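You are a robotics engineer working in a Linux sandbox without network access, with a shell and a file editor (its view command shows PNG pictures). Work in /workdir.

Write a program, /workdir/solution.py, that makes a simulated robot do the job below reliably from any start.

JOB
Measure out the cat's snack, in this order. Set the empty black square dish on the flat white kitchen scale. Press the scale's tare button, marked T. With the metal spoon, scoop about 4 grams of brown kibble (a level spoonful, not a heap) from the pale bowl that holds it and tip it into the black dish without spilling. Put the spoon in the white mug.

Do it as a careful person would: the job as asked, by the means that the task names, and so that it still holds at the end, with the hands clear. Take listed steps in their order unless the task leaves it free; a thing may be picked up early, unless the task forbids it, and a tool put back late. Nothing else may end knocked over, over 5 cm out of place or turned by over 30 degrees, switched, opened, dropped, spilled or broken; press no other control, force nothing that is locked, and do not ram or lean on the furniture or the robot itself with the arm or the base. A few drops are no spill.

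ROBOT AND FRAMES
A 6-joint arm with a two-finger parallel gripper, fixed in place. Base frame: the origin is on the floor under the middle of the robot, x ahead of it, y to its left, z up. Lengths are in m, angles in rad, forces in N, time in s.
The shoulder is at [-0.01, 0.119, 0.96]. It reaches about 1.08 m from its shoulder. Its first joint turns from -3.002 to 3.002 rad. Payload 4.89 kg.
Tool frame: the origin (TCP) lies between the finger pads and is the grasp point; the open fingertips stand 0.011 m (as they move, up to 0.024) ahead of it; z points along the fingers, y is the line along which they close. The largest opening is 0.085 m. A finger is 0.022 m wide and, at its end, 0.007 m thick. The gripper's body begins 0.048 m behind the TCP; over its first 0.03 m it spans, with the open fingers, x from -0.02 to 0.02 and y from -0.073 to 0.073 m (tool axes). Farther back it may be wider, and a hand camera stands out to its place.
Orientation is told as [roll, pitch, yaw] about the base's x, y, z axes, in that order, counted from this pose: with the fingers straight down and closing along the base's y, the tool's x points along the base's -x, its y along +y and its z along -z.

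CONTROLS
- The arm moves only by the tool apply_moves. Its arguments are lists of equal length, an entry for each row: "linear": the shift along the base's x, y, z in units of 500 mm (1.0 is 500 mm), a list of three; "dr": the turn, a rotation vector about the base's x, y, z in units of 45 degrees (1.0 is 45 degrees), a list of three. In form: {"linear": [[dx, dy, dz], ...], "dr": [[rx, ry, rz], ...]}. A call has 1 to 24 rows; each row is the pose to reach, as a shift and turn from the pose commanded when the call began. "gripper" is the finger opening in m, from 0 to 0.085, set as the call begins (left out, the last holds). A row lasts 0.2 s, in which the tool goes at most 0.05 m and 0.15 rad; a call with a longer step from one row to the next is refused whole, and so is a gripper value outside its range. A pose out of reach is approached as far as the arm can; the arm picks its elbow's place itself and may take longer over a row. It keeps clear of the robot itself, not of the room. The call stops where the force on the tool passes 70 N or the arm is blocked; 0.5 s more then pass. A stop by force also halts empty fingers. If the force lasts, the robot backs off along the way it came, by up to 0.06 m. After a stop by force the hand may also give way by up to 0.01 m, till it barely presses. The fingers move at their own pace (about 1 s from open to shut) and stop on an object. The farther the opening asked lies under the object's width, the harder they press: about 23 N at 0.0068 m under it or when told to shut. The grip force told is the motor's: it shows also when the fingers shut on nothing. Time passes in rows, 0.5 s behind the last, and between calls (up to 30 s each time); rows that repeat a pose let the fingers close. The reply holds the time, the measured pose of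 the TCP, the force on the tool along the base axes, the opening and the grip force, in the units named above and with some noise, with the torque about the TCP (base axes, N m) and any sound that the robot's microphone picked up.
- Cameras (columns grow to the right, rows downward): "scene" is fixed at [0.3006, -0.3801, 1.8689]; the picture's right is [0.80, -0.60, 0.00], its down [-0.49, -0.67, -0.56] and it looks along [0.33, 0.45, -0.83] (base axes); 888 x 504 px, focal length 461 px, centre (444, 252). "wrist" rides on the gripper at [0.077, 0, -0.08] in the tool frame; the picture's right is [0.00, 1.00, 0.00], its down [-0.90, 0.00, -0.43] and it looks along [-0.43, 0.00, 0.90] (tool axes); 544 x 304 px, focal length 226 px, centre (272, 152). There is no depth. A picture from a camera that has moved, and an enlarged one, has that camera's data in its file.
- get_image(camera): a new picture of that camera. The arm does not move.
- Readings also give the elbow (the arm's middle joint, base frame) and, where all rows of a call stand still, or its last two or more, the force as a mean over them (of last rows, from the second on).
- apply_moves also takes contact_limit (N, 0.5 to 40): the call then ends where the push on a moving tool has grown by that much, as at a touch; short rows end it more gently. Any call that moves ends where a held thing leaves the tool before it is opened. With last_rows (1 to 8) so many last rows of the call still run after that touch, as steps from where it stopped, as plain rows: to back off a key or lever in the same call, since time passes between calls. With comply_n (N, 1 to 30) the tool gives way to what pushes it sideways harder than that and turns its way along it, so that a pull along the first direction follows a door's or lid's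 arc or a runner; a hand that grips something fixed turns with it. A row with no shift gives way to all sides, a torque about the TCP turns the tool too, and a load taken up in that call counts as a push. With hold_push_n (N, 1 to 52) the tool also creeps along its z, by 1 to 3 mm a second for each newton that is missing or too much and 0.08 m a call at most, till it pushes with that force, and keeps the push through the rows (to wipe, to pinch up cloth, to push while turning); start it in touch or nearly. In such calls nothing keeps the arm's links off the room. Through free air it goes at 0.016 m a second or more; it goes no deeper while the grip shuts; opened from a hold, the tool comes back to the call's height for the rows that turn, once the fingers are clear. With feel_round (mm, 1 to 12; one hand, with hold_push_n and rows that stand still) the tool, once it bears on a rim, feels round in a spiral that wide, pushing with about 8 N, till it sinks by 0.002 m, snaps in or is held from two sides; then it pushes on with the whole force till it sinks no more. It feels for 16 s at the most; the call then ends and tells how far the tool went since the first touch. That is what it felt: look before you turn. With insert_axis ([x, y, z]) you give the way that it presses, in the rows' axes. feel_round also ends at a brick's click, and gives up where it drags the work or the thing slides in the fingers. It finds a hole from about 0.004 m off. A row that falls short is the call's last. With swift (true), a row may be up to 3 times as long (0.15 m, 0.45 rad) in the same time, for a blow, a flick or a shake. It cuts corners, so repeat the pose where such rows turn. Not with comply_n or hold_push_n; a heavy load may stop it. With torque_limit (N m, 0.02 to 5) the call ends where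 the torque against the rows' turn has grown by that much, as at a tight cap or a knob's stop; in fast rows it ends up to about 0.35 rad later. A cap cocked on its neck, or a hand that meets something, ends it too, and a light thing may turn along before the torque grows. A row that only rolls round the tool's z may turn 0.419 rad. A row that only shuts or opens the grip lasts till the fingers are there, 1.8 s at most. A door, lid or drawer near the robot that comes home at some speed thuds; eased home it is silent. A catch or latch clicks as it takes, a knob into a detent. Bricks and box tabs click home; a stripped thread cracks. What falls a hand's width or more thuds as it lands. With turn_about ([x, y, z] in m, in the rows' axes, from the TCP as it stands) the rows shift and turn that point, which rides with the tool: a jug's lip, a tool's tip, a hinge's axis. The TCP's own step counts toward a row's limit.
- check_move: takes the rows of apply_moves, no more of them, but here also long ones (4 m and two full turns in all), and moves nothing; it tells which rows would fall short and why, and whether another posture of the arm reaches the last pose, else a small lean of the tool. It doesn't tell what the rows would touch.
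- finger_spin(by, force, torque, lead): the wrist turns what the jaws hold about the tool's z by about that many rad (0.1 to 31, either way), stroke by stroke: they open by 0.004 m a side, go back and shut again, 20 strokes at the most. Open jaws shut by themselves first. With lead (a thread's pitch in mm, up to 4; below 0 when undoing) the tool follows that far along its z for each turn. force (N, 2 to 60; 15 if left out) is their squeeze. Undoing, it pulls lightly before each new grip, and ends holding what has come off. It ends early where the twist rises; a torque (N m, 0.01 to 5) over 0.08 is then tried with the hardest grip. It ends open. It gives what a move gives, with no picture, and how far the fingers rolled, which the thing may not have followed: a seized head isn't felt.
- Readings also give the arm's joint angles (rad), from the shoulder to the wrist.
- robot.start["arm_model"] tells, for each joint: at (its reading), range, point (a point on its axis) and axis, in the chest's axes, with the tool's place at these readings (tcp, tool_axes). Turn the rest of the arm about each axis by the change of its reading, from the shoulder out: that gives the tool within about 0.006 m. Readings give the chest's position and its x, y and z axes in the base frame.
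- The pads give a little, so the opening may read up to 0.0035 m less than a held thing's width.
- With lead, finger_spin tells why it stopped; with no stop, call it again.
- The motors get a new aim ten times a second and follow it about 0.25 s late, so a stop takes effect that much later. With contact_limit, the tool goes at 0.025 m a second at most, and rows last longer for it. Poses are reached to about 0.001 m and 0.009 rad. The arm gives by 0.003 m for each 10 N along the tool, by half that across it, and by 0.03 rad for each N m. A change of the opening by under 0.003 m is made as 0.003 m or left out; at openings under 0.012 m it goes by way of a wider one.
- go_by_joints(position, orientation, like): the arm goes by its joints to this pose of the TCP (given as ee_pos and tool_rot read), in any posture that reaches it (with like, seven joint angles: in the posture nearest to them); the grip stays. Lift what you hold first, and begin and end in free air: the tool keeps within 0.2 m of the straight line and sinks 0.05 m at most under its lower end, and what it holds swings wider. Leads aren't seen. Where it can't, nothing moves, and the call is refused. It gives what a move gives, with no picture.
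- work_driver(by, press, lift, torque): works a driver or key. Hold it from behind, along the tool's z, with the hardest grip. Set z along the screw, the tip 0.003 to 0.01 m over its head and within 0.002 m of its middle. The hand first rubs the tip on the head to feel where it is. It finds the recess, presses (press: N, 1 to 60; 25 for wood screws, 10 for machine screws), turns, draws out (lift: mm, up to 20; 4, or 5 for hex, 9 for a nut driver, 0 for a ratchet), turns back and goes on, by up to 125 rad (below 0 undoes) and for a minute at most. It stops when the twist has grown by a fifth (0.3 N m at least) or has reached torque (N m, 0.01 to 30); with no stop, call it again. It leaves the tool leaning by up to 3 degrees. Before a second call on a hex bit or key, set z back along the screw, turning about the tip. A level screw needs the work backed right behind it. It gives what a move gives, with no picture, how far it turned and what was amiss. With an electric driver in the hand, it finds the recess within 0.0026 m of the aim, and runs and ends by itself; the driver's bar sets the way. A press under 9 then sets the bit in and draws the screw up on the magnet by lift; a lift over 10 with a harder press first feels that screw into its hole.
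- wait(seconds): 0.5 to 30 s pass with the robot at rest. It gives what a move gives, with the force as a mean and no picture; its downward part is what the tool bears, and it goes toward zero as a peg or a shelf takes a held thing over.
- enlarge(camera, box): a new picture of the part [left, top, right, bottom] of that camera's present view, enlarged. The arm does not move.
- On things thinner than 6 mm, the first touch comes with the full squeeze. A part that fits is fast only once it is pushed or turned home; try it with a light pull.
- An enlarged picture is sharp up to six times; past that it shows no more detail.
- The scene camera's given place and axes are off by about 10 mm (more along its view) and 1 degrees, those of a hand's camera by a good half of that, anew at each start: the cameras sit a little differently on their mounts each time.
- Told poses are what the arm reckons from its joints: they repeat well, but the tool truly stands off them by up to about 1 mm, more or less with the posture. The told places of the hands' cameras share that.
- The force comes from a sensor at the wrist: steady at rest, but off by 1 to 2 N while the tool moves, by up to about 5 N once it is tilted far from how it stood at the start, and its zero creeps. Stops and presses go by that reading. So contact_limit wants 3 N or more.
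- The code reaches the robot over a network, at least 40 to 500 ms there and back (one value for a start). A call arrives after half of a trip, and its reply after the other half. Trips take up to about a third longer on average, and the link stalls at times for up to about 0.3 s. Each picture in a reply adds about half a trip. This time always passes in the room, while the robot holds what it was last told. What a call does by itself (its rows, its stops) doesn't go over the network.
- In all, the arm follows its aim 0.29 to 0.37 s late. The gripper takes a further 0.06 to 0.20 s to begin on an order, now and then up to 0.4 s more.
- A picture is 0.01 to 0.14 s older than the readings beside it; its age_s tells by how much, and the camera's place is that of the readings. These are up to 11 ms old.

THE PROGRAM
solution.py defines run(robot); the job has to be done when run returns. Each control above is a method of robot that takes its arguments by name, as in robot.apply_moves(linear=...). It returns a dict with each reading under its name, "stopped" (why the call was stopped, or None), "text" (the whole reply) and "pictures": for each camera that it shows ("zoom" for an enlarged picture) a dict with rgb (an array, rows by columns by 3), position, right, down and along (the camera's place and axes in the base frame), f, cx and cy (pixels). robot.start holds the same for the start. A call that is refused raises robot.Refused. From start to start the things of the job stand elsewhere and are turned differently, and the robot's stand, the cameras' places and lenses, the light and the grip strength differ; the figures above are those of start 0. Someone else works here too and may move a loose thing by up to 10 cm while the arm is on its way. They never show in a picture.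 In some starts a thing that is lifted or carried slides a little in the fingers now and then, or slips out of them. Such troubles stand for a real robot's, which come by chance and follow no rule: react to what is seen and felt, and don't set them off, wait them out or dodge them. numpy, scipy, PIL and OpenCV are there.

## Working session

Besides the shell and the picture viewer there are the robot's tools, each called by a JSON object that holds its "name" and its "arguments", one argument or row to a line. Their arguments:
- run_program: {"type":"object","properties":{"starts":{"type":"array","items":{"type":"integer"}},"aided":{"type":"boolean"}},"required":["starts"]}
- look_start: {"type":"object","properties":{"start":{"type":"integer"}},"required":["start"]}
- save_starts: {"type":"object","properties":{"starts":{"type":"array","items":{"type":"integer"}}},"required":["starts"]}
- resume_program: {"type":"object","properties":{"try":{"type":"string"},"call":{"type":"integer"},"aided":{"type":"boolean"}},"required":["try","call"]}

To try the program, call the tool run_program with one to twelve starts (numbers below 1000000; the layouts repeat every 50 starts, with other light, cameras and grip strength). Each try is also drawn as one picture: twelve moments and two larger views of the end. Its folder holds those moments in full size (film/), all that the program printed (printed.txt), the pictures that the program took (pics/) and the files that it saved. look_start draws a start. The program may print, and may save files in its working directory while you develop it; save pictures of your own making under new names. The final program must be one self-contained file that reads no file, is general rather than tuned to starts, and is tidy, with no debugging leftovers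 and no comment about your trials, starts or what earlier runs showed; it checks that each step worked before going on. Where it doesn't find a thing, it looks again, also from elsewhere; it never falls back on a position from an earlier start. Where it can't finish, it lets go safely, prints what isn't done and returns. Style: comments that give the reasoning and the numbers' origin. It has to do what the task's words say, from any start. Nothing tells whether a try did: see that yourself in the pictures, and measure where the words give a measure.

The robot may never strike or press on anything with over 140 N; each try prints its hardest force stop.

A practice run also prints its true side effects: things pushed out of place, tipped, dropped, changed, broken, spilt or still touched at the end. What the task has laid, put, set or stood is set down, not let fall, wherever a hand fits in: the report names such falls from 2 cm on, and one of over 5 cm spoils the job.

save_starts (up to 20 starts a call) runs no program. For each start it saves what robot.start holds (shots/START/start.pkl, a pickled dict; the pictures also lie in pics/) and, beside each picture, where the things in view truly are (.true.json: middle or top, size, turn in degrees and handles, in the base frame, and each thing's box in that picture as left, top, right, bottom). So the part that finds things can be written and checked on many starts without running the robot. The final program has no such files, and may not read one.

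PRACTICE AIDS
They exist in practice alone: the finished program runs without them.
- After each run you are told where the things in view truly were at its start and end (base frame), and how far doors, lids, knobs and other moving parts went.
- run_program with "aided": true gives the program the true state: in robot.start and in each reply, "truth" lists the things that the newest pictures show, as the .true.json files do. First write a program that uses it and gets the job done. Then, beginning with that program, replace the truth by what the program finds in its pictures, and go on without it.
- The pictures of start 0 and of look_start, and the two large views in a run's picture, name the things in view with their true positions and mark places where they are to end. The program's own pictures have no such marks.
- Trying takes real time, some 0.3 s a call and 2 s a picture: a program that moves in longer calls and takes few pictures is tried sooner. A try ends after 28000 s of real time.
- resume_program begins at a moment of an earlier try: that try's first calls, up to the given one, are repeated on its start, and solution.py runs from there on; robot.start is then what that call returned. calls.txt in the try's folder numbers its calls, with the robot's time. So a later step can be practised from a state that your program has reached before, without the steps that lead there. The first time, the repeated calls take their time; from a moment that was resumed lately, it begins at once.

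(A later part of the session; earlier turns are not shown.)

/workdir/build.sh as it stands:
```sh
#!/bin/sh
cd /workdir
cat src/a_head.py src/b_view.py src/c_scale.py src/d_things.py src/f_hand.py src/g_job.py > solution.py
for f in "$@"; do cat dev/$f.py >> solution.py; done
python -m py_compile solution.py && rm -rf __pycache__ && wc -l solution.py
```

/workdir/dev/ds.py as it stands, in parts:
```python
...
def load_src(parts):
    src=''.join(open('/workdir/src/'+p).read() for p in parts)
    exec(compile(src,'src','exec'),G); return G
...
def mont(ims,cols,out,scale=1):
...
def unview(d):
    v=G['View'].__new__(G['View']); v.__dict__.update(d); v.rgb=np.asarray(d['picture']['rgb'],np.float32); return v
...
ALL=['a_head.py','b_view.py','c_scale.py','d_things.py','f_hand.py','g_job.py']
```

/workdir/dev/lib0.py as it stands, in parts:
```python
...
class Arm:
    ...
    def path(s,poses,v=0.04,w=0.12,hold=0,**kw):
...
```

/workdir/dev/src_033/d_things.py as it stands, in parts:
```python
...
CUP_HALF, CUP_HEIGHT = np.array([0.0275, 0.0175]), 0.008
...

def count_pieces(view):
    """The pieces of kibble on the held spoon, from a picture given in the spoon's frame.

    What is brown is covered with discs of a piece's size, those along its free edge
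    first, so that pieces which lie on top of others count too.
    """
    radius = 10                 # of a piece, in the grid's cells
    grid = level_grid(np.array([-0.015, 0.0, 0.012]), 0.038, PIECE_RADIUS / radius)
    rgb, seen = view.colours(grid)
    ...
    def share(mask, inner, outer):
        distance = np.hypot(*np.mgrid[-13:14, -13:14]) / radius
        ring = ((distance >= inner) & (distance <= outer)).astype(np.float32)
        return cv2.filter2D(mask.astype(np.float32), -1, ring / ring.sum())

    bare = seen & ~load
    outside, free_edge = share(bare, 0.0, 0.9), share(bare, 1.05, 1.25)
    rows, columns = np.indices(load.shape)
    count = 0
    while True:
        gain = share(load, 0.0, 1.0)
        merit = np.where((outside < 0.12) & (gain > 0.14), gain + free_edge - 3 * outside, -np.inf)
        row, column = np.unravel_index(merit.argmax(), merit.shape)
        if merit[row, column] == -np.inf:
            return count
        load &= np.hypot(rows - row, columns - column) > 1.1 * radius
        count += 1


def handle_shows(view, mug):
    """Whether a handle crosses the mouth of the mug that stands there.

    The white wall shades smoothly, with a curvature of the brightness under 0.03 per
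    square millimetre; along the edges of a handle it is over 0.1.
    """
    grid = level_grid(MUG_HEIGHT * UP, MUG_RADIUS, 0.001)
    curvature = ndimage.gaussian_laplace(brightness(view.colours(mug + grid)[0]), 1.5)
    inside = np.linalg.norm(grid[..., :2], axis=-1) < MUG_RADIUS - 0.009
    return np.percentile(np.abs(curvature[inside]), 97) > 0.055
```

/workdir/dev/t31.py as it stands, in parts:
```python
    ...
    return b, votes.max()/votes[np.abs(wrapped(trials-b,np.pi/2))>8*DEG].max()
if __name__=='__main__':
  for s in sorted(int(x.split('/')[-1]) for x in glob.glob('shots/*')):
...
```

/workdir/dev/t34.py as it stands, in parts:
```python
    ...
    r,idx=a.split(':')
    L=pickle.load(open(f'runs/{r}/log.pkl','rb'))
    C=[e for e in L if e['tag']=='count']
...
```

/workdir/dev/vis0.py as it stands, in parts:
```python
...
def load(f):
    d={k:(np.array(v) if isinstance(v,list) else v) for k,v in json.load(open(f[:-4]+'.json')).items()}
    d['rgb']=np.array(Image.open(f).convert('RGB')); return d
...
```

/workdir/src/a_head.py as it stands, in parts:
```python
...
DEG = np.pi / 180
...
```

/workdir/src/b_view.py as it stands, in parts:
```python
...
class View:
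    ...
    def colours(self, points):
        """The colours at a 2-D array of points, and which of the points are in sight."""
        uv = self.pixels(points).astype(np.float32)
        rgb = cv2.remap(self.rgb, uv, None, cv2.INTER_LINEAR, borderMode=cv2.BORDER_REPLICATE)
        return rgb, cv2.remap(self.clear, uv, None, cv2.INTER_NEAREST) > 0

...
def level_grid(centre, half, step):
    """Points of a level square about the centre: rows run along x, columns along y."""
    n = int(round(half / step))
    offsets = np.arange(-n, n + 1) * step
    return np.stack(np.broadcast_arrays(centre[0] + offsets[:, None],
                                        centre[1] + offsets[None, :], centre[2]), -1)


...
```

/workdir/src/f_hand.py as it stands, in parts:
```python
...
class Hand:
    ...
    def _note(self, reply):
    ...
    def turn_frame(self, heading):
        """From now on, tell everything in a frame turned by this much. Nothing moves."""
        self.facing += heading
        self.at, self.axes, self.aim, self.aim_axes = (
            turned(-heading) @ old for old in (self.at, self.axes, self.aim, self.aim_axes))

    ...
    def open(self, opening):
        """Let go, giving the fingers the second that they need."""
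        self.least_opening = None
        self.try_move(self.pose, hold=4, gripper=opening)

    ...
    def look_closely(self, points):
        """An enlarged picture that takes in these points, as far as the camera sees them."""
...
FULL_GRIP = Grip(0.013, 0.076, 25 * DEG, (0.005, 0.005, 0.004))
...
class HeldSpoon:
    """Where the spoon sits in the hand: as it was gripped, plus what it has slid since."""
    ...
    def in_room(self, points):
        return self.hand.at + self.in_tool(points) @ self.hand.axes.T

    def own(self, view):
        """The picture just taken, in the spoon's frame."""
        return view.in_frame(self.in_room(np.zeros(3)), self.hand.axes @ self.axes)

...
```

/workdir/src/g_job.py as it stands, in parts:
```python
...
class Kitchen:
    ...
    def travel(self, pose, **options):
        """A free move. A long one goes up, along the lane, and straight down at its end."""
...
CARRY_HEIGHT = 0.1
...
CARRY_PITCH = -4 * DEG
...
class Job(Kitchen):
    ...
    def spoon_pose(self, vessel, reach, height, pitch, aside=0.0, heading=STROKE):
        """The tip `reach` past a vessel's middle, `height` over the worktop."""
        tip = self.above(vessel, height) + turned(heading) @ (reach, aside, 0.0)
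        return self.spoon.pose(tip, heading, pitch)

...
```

View /workdir/view/a.png

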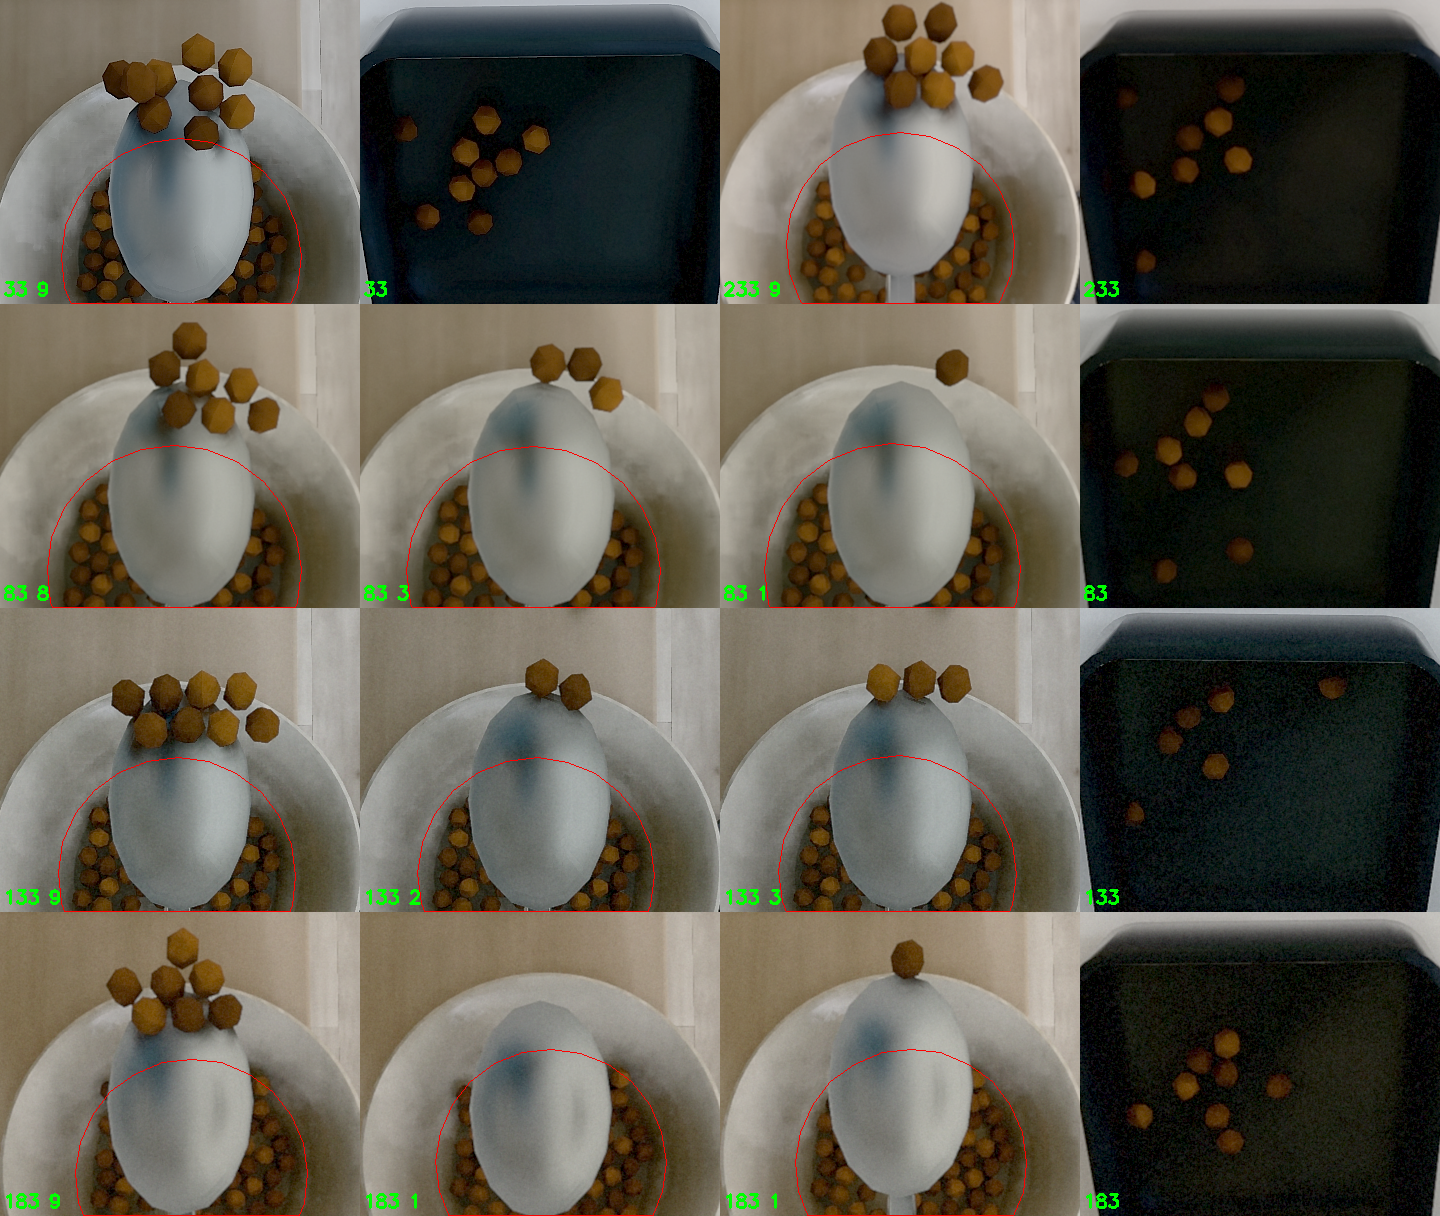

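```bash
cd /workdir && cat > dev/t35.py <<'E'
import sys,pickle,inspect; sys.path.insert(0,'dev')
from ds import *
g=load_src(ALL); globals().update(g)
src=open('src/d_things.py').read(); src=src[src.index('def count_pieces'):src.index('def handle_shows')]
src=src.replace('    count = 0\n','    count = 0; DBG.update(rgb=rgb,load=load.copy(),seen=seen,warm=warm,ref=np.percentile(warm[in_cup], 30),pts=[])\n').replace('        count += 1\n','        count += 1; DBG["pts"].append((column,row,gain[row,column]))\n')
DBG={}; g['DBG']=DBG; exec(src,g)
def show(v,label):
    n=g['count_pieces'](v)
    im=(255*(DBG['rgb']/255)**0.7).copy(); im[~DBG['seen']]*=0.5
    im=cv2.resize(im,None,fx=1.5,fy=1.5)
    m=cv2.resize(DBG['load'].astype(np.uint8),None,fx=1.5,fy=1.5)
    cv2.drawContours(im,cv2.findContours(m,cv2.RETR_LIST,cv2.CHAIN_APPROX_NONE)[0],-1,(0,255,255),1)
    for c,r,ga in DBG['pts']: cv2.circle(im,(int(c*1.5),int(r*1.5)),15,(255,0,0) if ga<0.4 else (0,255,0),1)
    im=im[::-1,::-1].copy(); cv2.putText(im,label+' n=%d'%n,(3,290),0,0.6,(255,255,0),2); return im
if __name__=='__main__':
  ims=[]
  for a in sys.argv[1:]:
    r,idx=a.split(':')
    C=[e for e in pickle.load(open(f'runs/{r}/log.pkl','rb')) if e['tag']=='count']
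    for i in idx.split(','): ims.append(show(unview(C[int(i)]['views'][0]),r[9:]))
  mont(ims,4,'a',1.1)
E
python dev/t35.py 035_start33:1 035_start233:0 035_start83:0,1 035_start133:0 035_start183:7,8,0; ls runs/035_start133/pics | tail -8; ls runs/035_start133/film; python - <<'E'
import cv2,glob,numpy as np
fs=sorted(glob.glob('/workdir/runs/035_start133/pics/*.png'))
ims=[cv2.imread(f) for f in fs[-4:]]
ims=[(255*(cv2.resize(i,(816,456))/255)**0.55).astype(np.uint8) for i in ims]
cv2.imwrite('/workdir/view/b.png',np.vstack([np.hstack(ims[:2]),np.hstack(ims[2:])]))
E
```

```text
268_wrist.json
268_wrist.png
269_zoom.json
269_zoom.png
271_wrist.json
271_wrist.png
272_zoom.json
272_zoom.png
00_0s.png
01_24s.png
02_49s.png
03_75s.png
04_95s.png
05_126s.png
06_148s.png
07_186s.png
08_225s.png
09_282s.png
10_338s.png
11_405s.png
```

View /workdir/view/a.png

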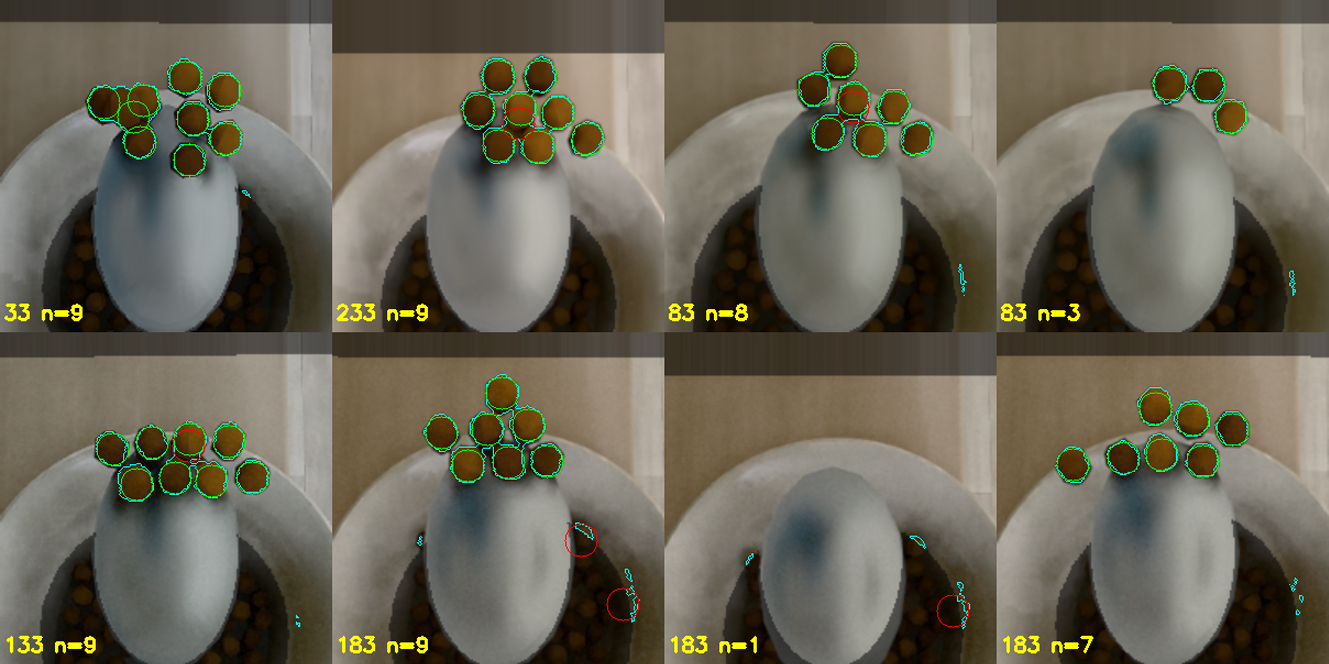

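View /workdir/view/b.png

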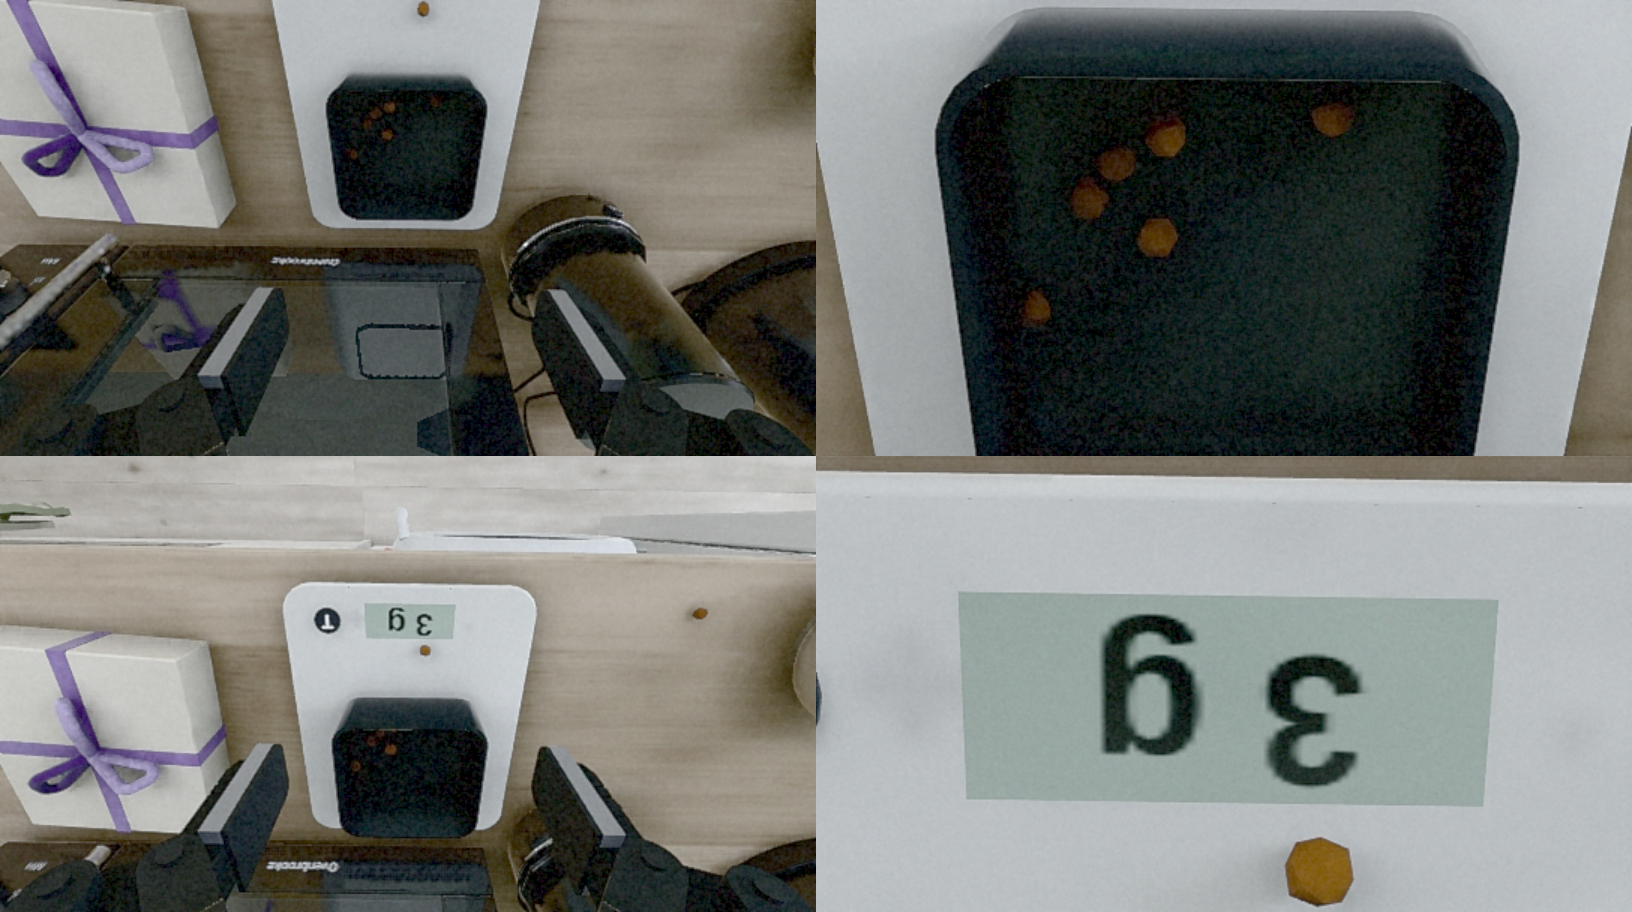

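```bash
cd /workdir && awk '$1>135 && $1<186' runs/035_start133/trace.txt | cut -c1-140; awk '$2>156 && $2<172' runs/035_start133/calls.txt; ls dev; python - <<'E'
import cv2,glob,numpy as np,json
fs=sorted(glob.glob('/workdir/runs/035_start133/pics/*.png'))
print([f.split('/')[-1] for f in fs][30:50])
E
```

```text
 140.2    stop: stopped in row 9: touchs [0.3167 0.5018 0.9652] [-0.4 -0.2  0.6]
 146.0 shut_on 0.005 0.015 -> True
 146.0   opening 0.0092 [0.57899695 0.13584836 0.9509    ]
 146.0 seat err 0.6 slide [ 2.4 -0.1  0. ] open 0.0092 True
 147.7 regrip -> None
 149.0 bowl in place (0.5792 0.0224 0.9112 h-0.0 s0.93)
 149.0 seat err 0.6 slide [ 2.1 -0.2  0.3] open 0.0092 True
 158.1 scoop 0.01 -> 9
 162.6 spot dish 0.13 -> (0.6693 -0.3088 0.9292 h0.1 s1.00)
 169.7 read_display -> 3
 173.4 bowl in place (0.5794 0.0222 0.9112 h-0.0 s0.98)
 173.4 seat err 0.6 slide [ 2.2 -0.2  0.4] open 0.0092 True
 182.6 scoop 0.03170212765957447 -> 2
94 158.1 s apply_moves
95 158.2 s enlarge
96 162.6 s apply_moves
97 162.7 s get_image
98 166.8 s apply_moves
99 169.7 s apply_moves
100 169.8 s enlarge
cal0.py
collect.py
dropper.py
ds.py
ed.py
exp1.py
faker.py
faker2.py
font.py
geo.py
gmont.py
leantest.py
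lib0.py
m4.npy
mont.py
slides.py
solution_final_a.py
src_025
src_031
src_033
summ.py
t1.py
t10.py
t11.py
t12.py
t13.py
t14.py
t15.py
t16.py
t17.py
t18.py
t19.py
t2.py
t20.py
t21.py
t22.py
t23.py
t24.py
t25.py
t26.py
t27.py
t28.py
t29.py
t3.py
t30.py
t31.py
t32.py
t33.py
t34.py
t35.py
t4.py
t5.py
t6.py
t6b.py
t7.py
t8.py
t9.py
trace.py
tri.py
vis0.py
['083_wrist.png', '086_wrist.png', '091_wrist.png', '095_zoom.png', '107_zoom.png', '111_wrist.png', '112_zoom.png', '117_zoom.png', '119_wrist.png', '123_zoom.png', '125_wrist.png', '126_zoom.png', '131_zoom.png', '135_wrist.png', '136_zoom.png', '141_zoom.png', '144_wrist.png', '145_zoom.png', '150_zoom.png', '153_wrist.png']
```

```bash
cd /workdir && python - <<'E'
import cv2,glob,numpy as np,json
ims=[cv2.imread('/workdir/runs/035_start133/pics/'+f) for f in ('117_zoom.png','119_wrist.png','123_zoom.png','125_wrist.png')]
ims=[(255*(cv2.resize(i,(816,456),interpolation=cv2.INTER_CUBIC)/255)**0.6).astype(np.uint8) for i in ims]
cv2.imwrite('/workdir/view/b.png',np.vstack([np.hstack(ims[:2]),np.hstack(ims[2:])]))
# the last wide picture of every try in 031-035
ims=[]
for r in sorted(glob.glob('runs/032_*')+glob.glob('runs/033_*')+glob.glob('runs/035_*')):
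    f=sorted(glob.glob(r+'/pics/*_wrist.png'))[-1]
    im=(255*(cv2.imread(f)[20:220]/255)**0.6).astype(np.uint8)[:,140:].copy(); cv2.putText(im,r[5:],(3,195),0,0.5,(0,255,0),1); ims.append(im)
while len(ims)%4: ims.append(ims[0]*0)
cv2.imwrite('view/a.png',np.vstack([np.hstack(ims[i:i+4]) for i in range(0,len(ims),4)]))
E
```

```text
(no output)
```

View /workdir/view/b.png

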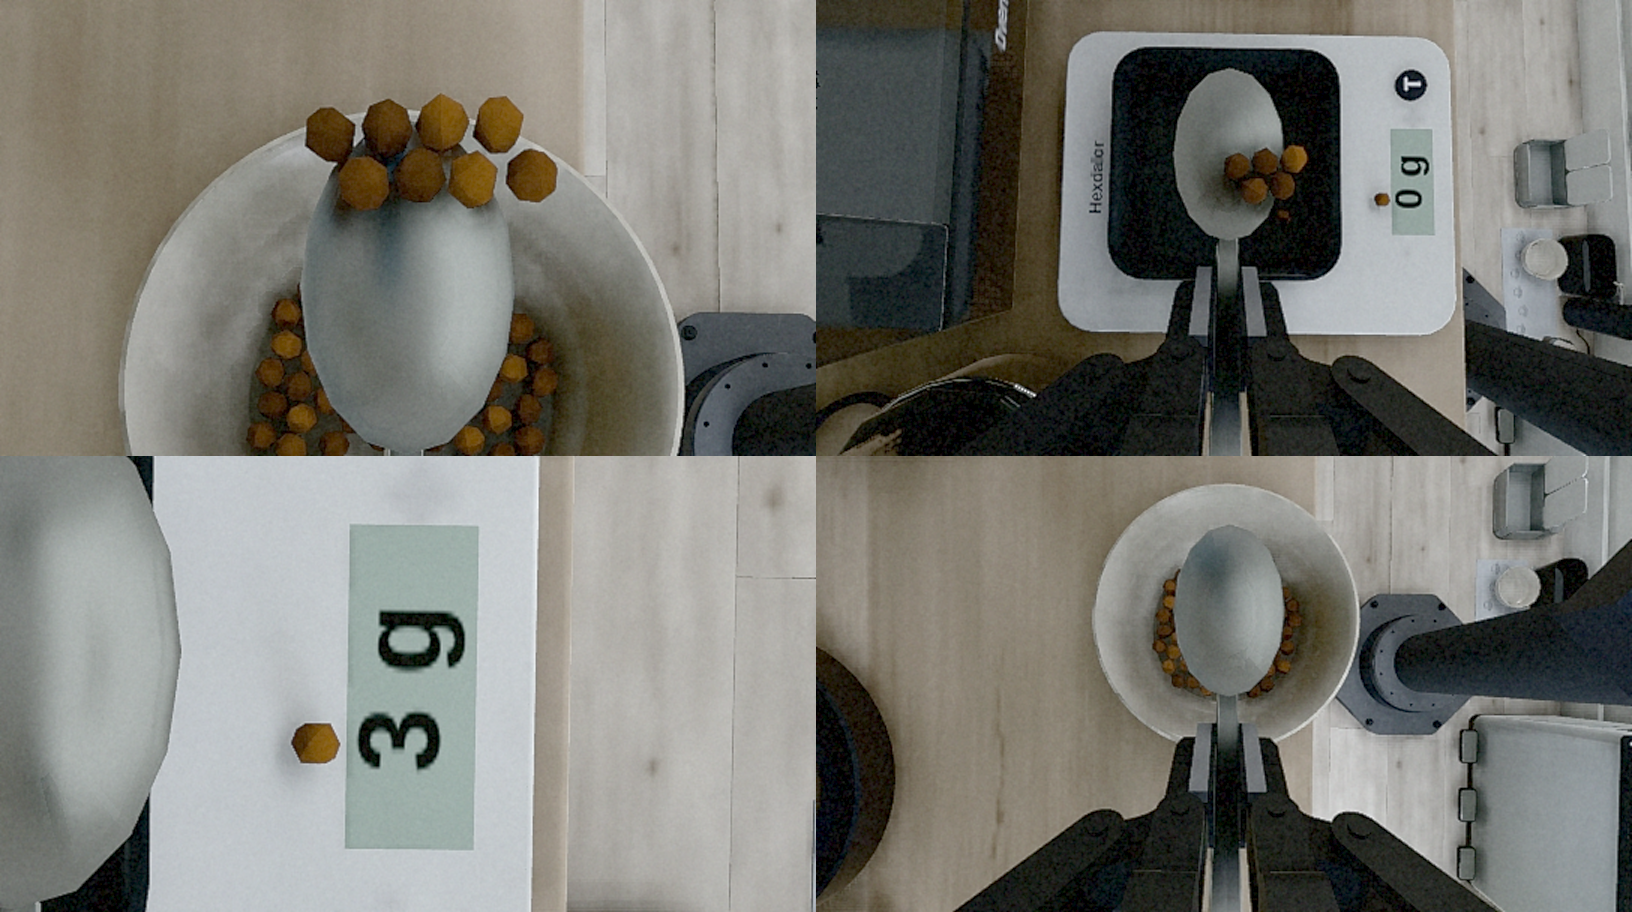

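View /workdir/view/a.png

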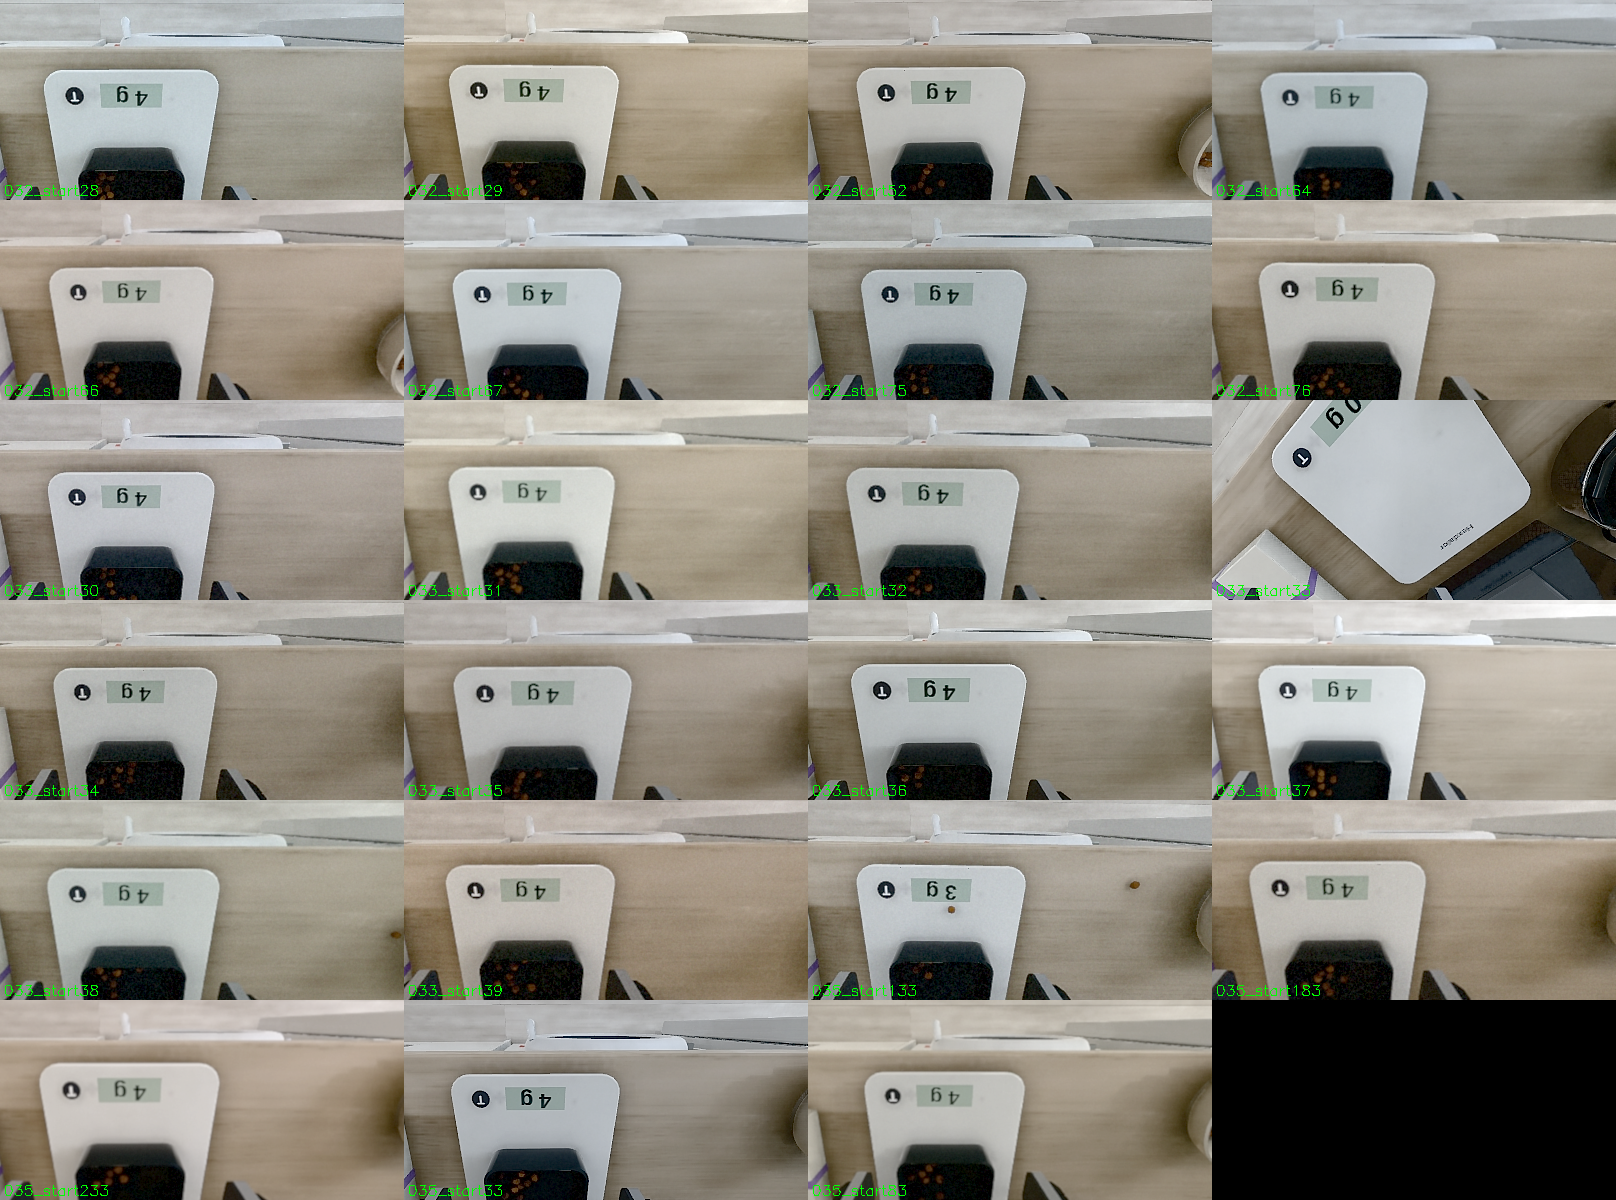

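```bash
cd /workdir && cat > dev/t36.py <<'E'
# load after the scoop and on arrival over the dish
import sys,pickle; sys.path.insert(0,'dev')
from ds import *
g=load_src(ALL); globals().update(g)
ims=[]
for r in sys.argv[1:]:
    L=pickle.load(open(f'{r}/log.pkl','rb'))
    for a,b in zip(L,L[1:]):
        if a['tag']=='count' and b['tag']=='spot' and b['thing']=='dish':
            v=unview(a['views'][0]); w=unview(b['view'])
            w.origin,w.axes=v.origin,v.axes
            grid=level_grid(np.array([-0.022,0,0.012]),0.04,0.0004)
            im=np.hstack([(255*(x.colours(grid)[0]/255)**0.6)[::-1,::-1][:,25:-25] for x in (v,w)]).copy()
            cv2.putText(im,r[5:].replace('start','')+' n=%d'%a['n'],(3,195),0,0.5,(0,255,0),1); ims.append(im)
mont(ims,5,'a',1.0)
E
python dev/t36.py runs/029_* runs/030_* runs/031_* runs/032_* runs/035_*; python - <<'E'
import pickle,numpy as np
np.set_printoptions(precision=3,suppress=True)
for t,j,e,a in pickle.load(open('/workdir/runs/035_start133/joints.pkl','rb')):
    if 147<t<174: print(t,np.array(j),e,a)
E
```

```text
147.7 [ 1.141  0.41   0.     1.595  1.705  2.253 -1.112] [0.124, 0.1569, 1.3501] [0.579 0.136 0.976]
149.0 [ 0.962  0.237  0.     1.672  1.827  2.    -1.381] [0.1108, 0.086, 1.373] [0.579 0.086 1.015]
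151.9 [ 0.497  0.141  0.     1.827  1.806  1.066 -1.908] [0.1091, 0.0349, 1.381] [0.58  0.059 1.004]
153.2 [ 0.496  0.152  0.     1.845  1.836  1.068 -1.908] [0.113, 0.037, 1.3801] [0.58  0.058 0.992]
158.1 [ 0.96   0.257  0.     1.717  1.878  2.075 -1.375] [0.1158, 0.0933, 1.3711] [0.579 0.068 0.997]
162.6 [ 0.438  0.382  0.     1.592  2.162  2.047 -1.967] [0.2011, 0.0729, 1.3539] [ 0.668 -0.246  1.008]
166.8 [ 0.122  0.513  0.     1.206  1.438  1.232 -2.279] [0.2661, 0.032, 1.33] [ 0.67  -0.262  1.026]
169.7 [ 0.398  0.309  0.     1.649  2.133  1.974 -1.993] [0.1771, 0.0571, 1.365] [ 0.64  -0.245  1.015]
173.4 [ 0.962  0.237  0.     1.672  1.829  1.998 -1.377] [0.1119, 0.086, 1.3729] [0.579 0.086 1.015]
```

View /workdir/view/a.png

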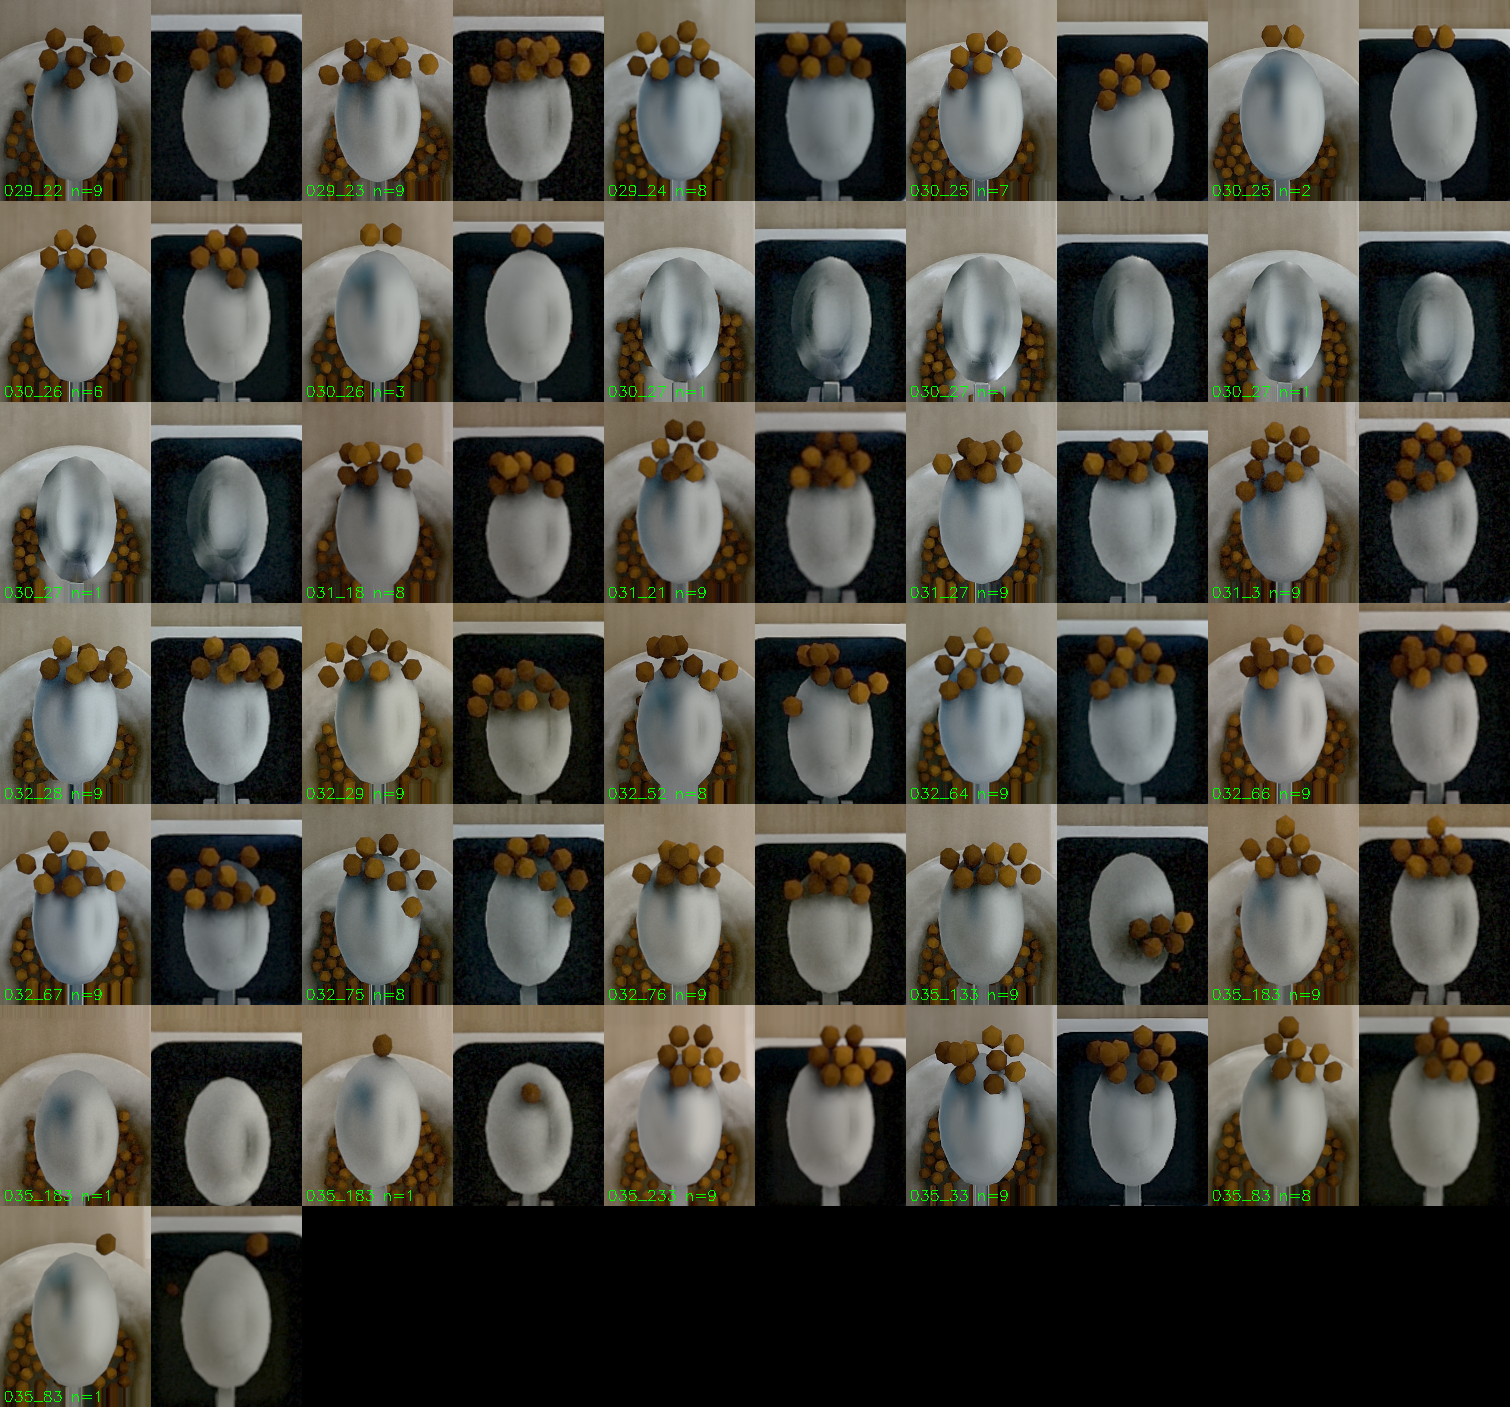

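```bash
cd /workdir && grep facing runs/035_start133/trace.txt | cut -c1-120; cat > dev/expbase.py <<'E'


# ---- experiment scaffolding
def _setup(robot, facing, mount, worktop, front, slide):
    robot.start["pictures"] = robot.get_image(camera="wrist")["pictures"]
    job = Job(robot); h = job.hand
    h.turn_frame(facing * DEG); h.mount = np.array(mount); job.worktop, job.front = worktop, front
    job.spoon = HeldSpoon(h, FULL_GRIP); job.spoon.slide = np.array(slide); h.least_opening = 0.005
    return job
_IMS = []
def _snap(job, label):
    box = [(x, y, CUP_HEIGHT) for x in (-0.068, 0.02) for y in (-0.035, 0.035)]
    v = job.spoon.own(job.hand.look_closely(job.spoon.in_room(box)))
    grid = level_grid(np.array([-0.024, 0, 0.012]), 0.042, 0.0004)
    im = (255 * (v.colours(grid)[0] / 255) ** 0.6)[::-1, ::-1][:, 20:-20].astype(np.uint8).copy()
    cv2.putText(im, label, (3, 205), 0, 0.45, (0, 255, 0), 1); _IMS.append(im)
    ims = _IMS + [im * 0] * (-len(_IMS) % 8)
    cv2.imwrite("snaps.png", np.vstack([np.hstack(ims[i:i + 8]) for i in range(0, len(ims), 8)])[..., ::-1])
E
cat > dev/exp2.py <<'E'
def run(robot):
    job = _setup(robot, 45.1, [-0.0015, 0.0019, -0.0015, -0.0038, 0.0033, -0.0096], 0.9112, 0.564, [0.0021, -0.0002, 0.0003])
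    bowl, dish = np.array([0.5792, 0.0224, 0.9112]), np.array([0.6693, -0.3088, 0.9292])
    _snap(job, "start")
    for step in (0.008, 0.015, 0.025, 0.025, 0.035, 0.049):
        for name, v in (("dish", dish), ("bowl", bowl)):
            job.travel(job.spoon_pose(v, 0.02, CARRY_HEIGHT, CARRY_PITCH), step=step)
            _snap(job, "%s %.3f" % (name, step))
E
./build.sh expbase exp2
```

```text
  26.0 [-0.0015  0.0019 -0.0015 -0.0038  0.0033 -0.0096] facing 45.1 (0.5641 -0.3109 0.9292 h0.0 s0.79) {'dish': ['[0.59
1539 solution.py
```

{"name": "resume_program", "arguments": {
  "try": "035_start133",
  "call": 95
}}

```text
start 133: the program ran to its end; ended at 233 s after 32 calls; force stops 0; side effects: spilled 4 ml or g; spoon is still touched; something was spilt; picture: runs/036_start133/film.png
truly, at the start (base frame, m): feeder dish middle [0.519, 0.327, 0.932], turned -106.0 degrees; kitchen scale pan top [0.692, 0.253, 0.928], turned -45.0 degrees; kitchen scale tare button middle [0.657, 0.141, 0.929], slid to -0.0 (shut 0.0, open 0.002); dessert spoon middle [0.221, 0.671, 0.914], turned -151.0 degrees; cat bowl middle [0.393, 0.426, 0.932], turned 134.0 degrees; mug middle [0.383, 0.77, 0.96], turned -75.0 degrees; frother lid middle [0.661, 0.449, 1.098], turned -65.0 degrees; frothing jug middle [0.651, 0.47, 1.022], turned -65.0 degrees; milk frother start button middle [0.605, 0.423, 0.941], slid to -0.0 (shut 0.0, open 0.002); kettle lid middle [0.53, 0.697, 1.125], turned to -0.0 degrees (shut 0.0, open 82.0)
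truly, at the end (base frame, m): feeder dish middle [0.691, 0.255, 0.95], turned -135.0 degrees; kitchen scale pan top [0.692, 0.253, 0.928], turned -45.0 degrees; kitchen scale tare button middle [0.657, 0.141, 0.929], slid to -0.0 (shut 0.0, open 0.002); dessert spoon middle [0.344, 0.475, 0.999], turned -135.0 degrees; cat bowl middle [0.393, 0.426, 0.932], turned 134.0 degrees; mug middle [0.383, 0.77, 0.96], turned -75.0 degrees; kettle middle [0.503, 0.702, 1.024], turned 170.0 degrees; kettle base middle [0.534, 0.697, 0.921], turned 170.0 degrees; frothing jug middle [0.651, 0.47, 1.022], turned -65.0 degrees; kettle lid middle [0.53, 0.697, 1.125], turned to -0.0 degrees (shut 0.0, open 82.0); milk frother middle [0.661, 0.449, 0.939], turned -65.0 degrees; frother lid middle [0.661, 0.449, 1.098], turned -65.0 degrees; small tray middle [0.371, 0.81, 0.916], turned -40.0 degrees; kitchen scale middle [0.679, 0.24, 0.919], turned -45.0 degrees
truly, parts that move: kitchen scale tare button slides from 0 (shut) to 2 (open) mm: -0 at the start, -0 to 1.2 on the way, -0 at the end; milk frother start button slides from 0 (shut) to 2 (open) mm: -0 at the start, -0 to -0 on the way, -0 at the end; kettle lid turns from 0 (shut) to 82 (open) degrees: -0 at the start, -0 to -0 on the way, -0 at the end; washing machine soap drawer slides from 0 (shut) to 200 (open) mm: 0 at the start, 0 to 0 on the way, 0 at the end; microwave door turns from 0 (shut) to 100 (open) degrees: 0 at the start, 0 to 0 on the way, 0 at the end; kettle switch turns from 0 (shut) to 14 (open) degrees: 0 at the start, 0 to 0 on the way, 0 at the end; dishwasher program dial turns from 0 (shut) to 240 (open) degrees: 0 at the start, 0 to 0 on the way, 0 at the end
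```

View /workdir/runs/036_start133/snaps.png

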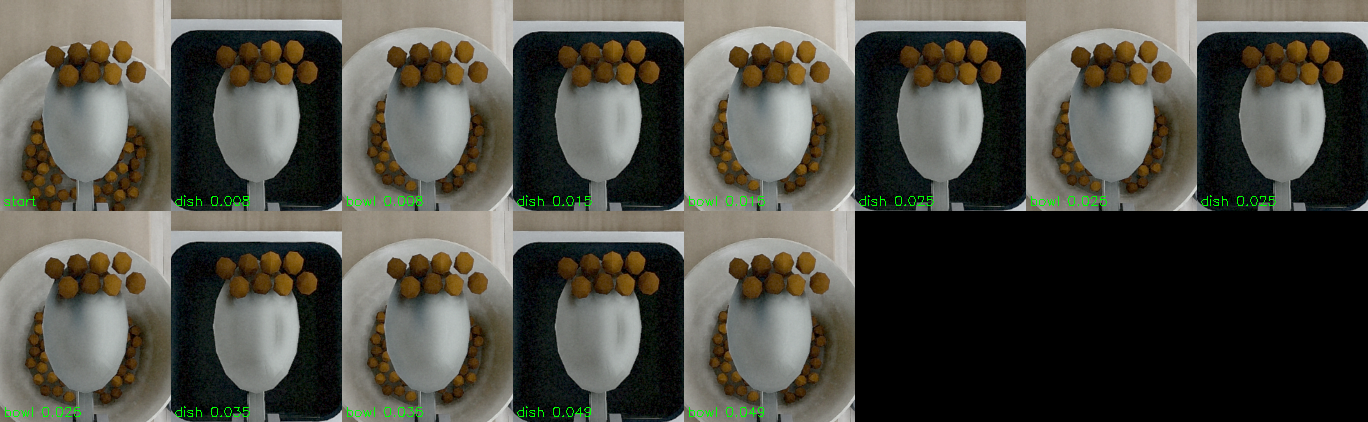

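```bash
cd /workdir && cat > dev/exp2.py <<'E'
def run(robot):
    robot.start["pictures"] = {"wrist": {"f": 226.0}}
    class R:
        def __getattr__(self, k): return getattr(robot, k)
        def get_image(self, **k): return {"pictures": robot.start["pictures"]}
    job = _setup(R(), 45.1, [-0.0015, 0.0019, -0.0015, -0.0038, 0.0033, -0.0096], 0.9112, 0.564, [0.0021, -0.0002, 0.0003])
    job.hand.robot = robot
    bowl, dish = np.array([0.5792, 0.0224, 0.9112]), np.array([0.6693, -0.3088, 0.9292])
    if WAIT: job.hand._note(robot.wait(seconds=WAIT))
    job.travel(job.spoon_pose(dish, 0.02, CARRY_HEIGHT, CARRY_PITCH), step=STEP)
    job.hand.focal = robot.get_image(camera="wrist")["pictures"]["wrist"]["f"]
    _snap(job, "w%.1f s%.3f" % (WAIT, STEP))
WAIT, STEP = 0, 0.025
E
./build.sh expbase exp2
```

```text
1544 solution.py
```

{"name": "resume_program", "arguments": {
  "try": "035_start133",
  "call": 95
}}

```text
start 133: the program ran to its end; ended at 163 s after 3 calls; force stops 0; side effects: spilled 3 ml or g; spoon is still touched; something was spilt; picture: runs/037_start133/film.png
truly, at the start (base frame, m): feeder dish middle [0.519, 0.327, 0.932], turned -106.0 degrees; kitchen scale pan top [0.692, 0.253, 0.928], turned -45.0 degrees; kitchen scale tare button middle [0.657, 0.141, 0.929], slid to -0.0 (shut 0.0, open 0.002); dessert spoon middle [0.221, 0.671, 0.914], turned -151.0 degrees; cat bowl middle [0.393, 0.426, 0.932], turned 134.0 degrees; mug middle [0.383, 0.77, 0.96], turned -75.0 degrees; frother lid middle [0.661, 0.449, 1.098], turned -65.0 degrees; frothing jug middle [0.651, 0.47, 1.022], turned -65.0 degrees; milk frother start button middle [0.605, 0.423, 0.941], slid to -0.0 (shut 0.0, open 0.002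); kettle lid middle [0.53, 0.697, 1.125], turned to -0.0 degrees (shut 0.0, open 82.0)
truly, at the end (base frame, m): feeder dish middle [0.691, 0.255, 0.95], turned -135.0 degrees; kitchen scale pan top [0.692, 0.253, 0.928], turned -45.0 degrees; kitchen scale tare button middle [0.657, 0.141, 0.929], slid to -0.0 (shut 0.0, open 0.002); dessert spoon middle [0.642, 0.305, 0.998], turned -135.0 degrees; cat bowl middle [0.393, 0.426, 0.932], turned 134.0 degrees; mug middle [0.383, 0.77, 0.96], turned -75.0 degrees; kitchen scale middle [0.679, 0.24, 0.919], turned -45.0 degrees; frothing jug middle [0.651, 0.47, 1.022], turned -65.0 degrees; milk frother middle [0.661, 0.449, 0.939], turned -65.0 degrees; frother lid middle [0.661, 0.449, 1.098], turned -65.0 degrees; microwave door middle [0.853, 0.275, 1.046], turned to 0.0 degrees (shut 0.0, open 100.0); match box middle [0.82, 0.41, 1.184], turned 35.0 degrees; chocolate gift box middle [0.849, 0.085, 0.942], turned -49.0 degrees; microwave turntable middle [0.968, 0.377, 0.958], turned to 0.0 degrees (shut 0.0, open 90.0); milk frother cord middle [0.84, 0.614, 0.948]; kettle base cord middle [0.759, 0.699, 0.942]
truly, parts that move: kitchen scale tare button slides from 0 (shut) to 2 (open) mm: -0 at the start, -0 to -0 on the way, -0 at the end; milk frother start button slides from 0 (shut) to 2 (open) mm: -0 at the start, -0 to -0 on the way, -0 at the end; kettle lid turns from 0 (shut) to 82 (open) degrees: -0 at the start, -0 to -0 on the way, -0 at the end; microwave door turns from 0 (shut) to 100 (open) degrees: 0 at the start, 0 to 0 on the way, 0 at the end; microwave turntable turns from 0 (shut) to 90 (open) degrees: 0 at the start, 0 to 0 on the way, 0 at the end
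```

```bash
cd /workdir && sed -i 's/^WAIT, STEP = .*/WAIT, STEP = 1.5, 0.025/' dev/exp2.py && ./build.sh expbase exp2
```

```text
1544 solution.py
```

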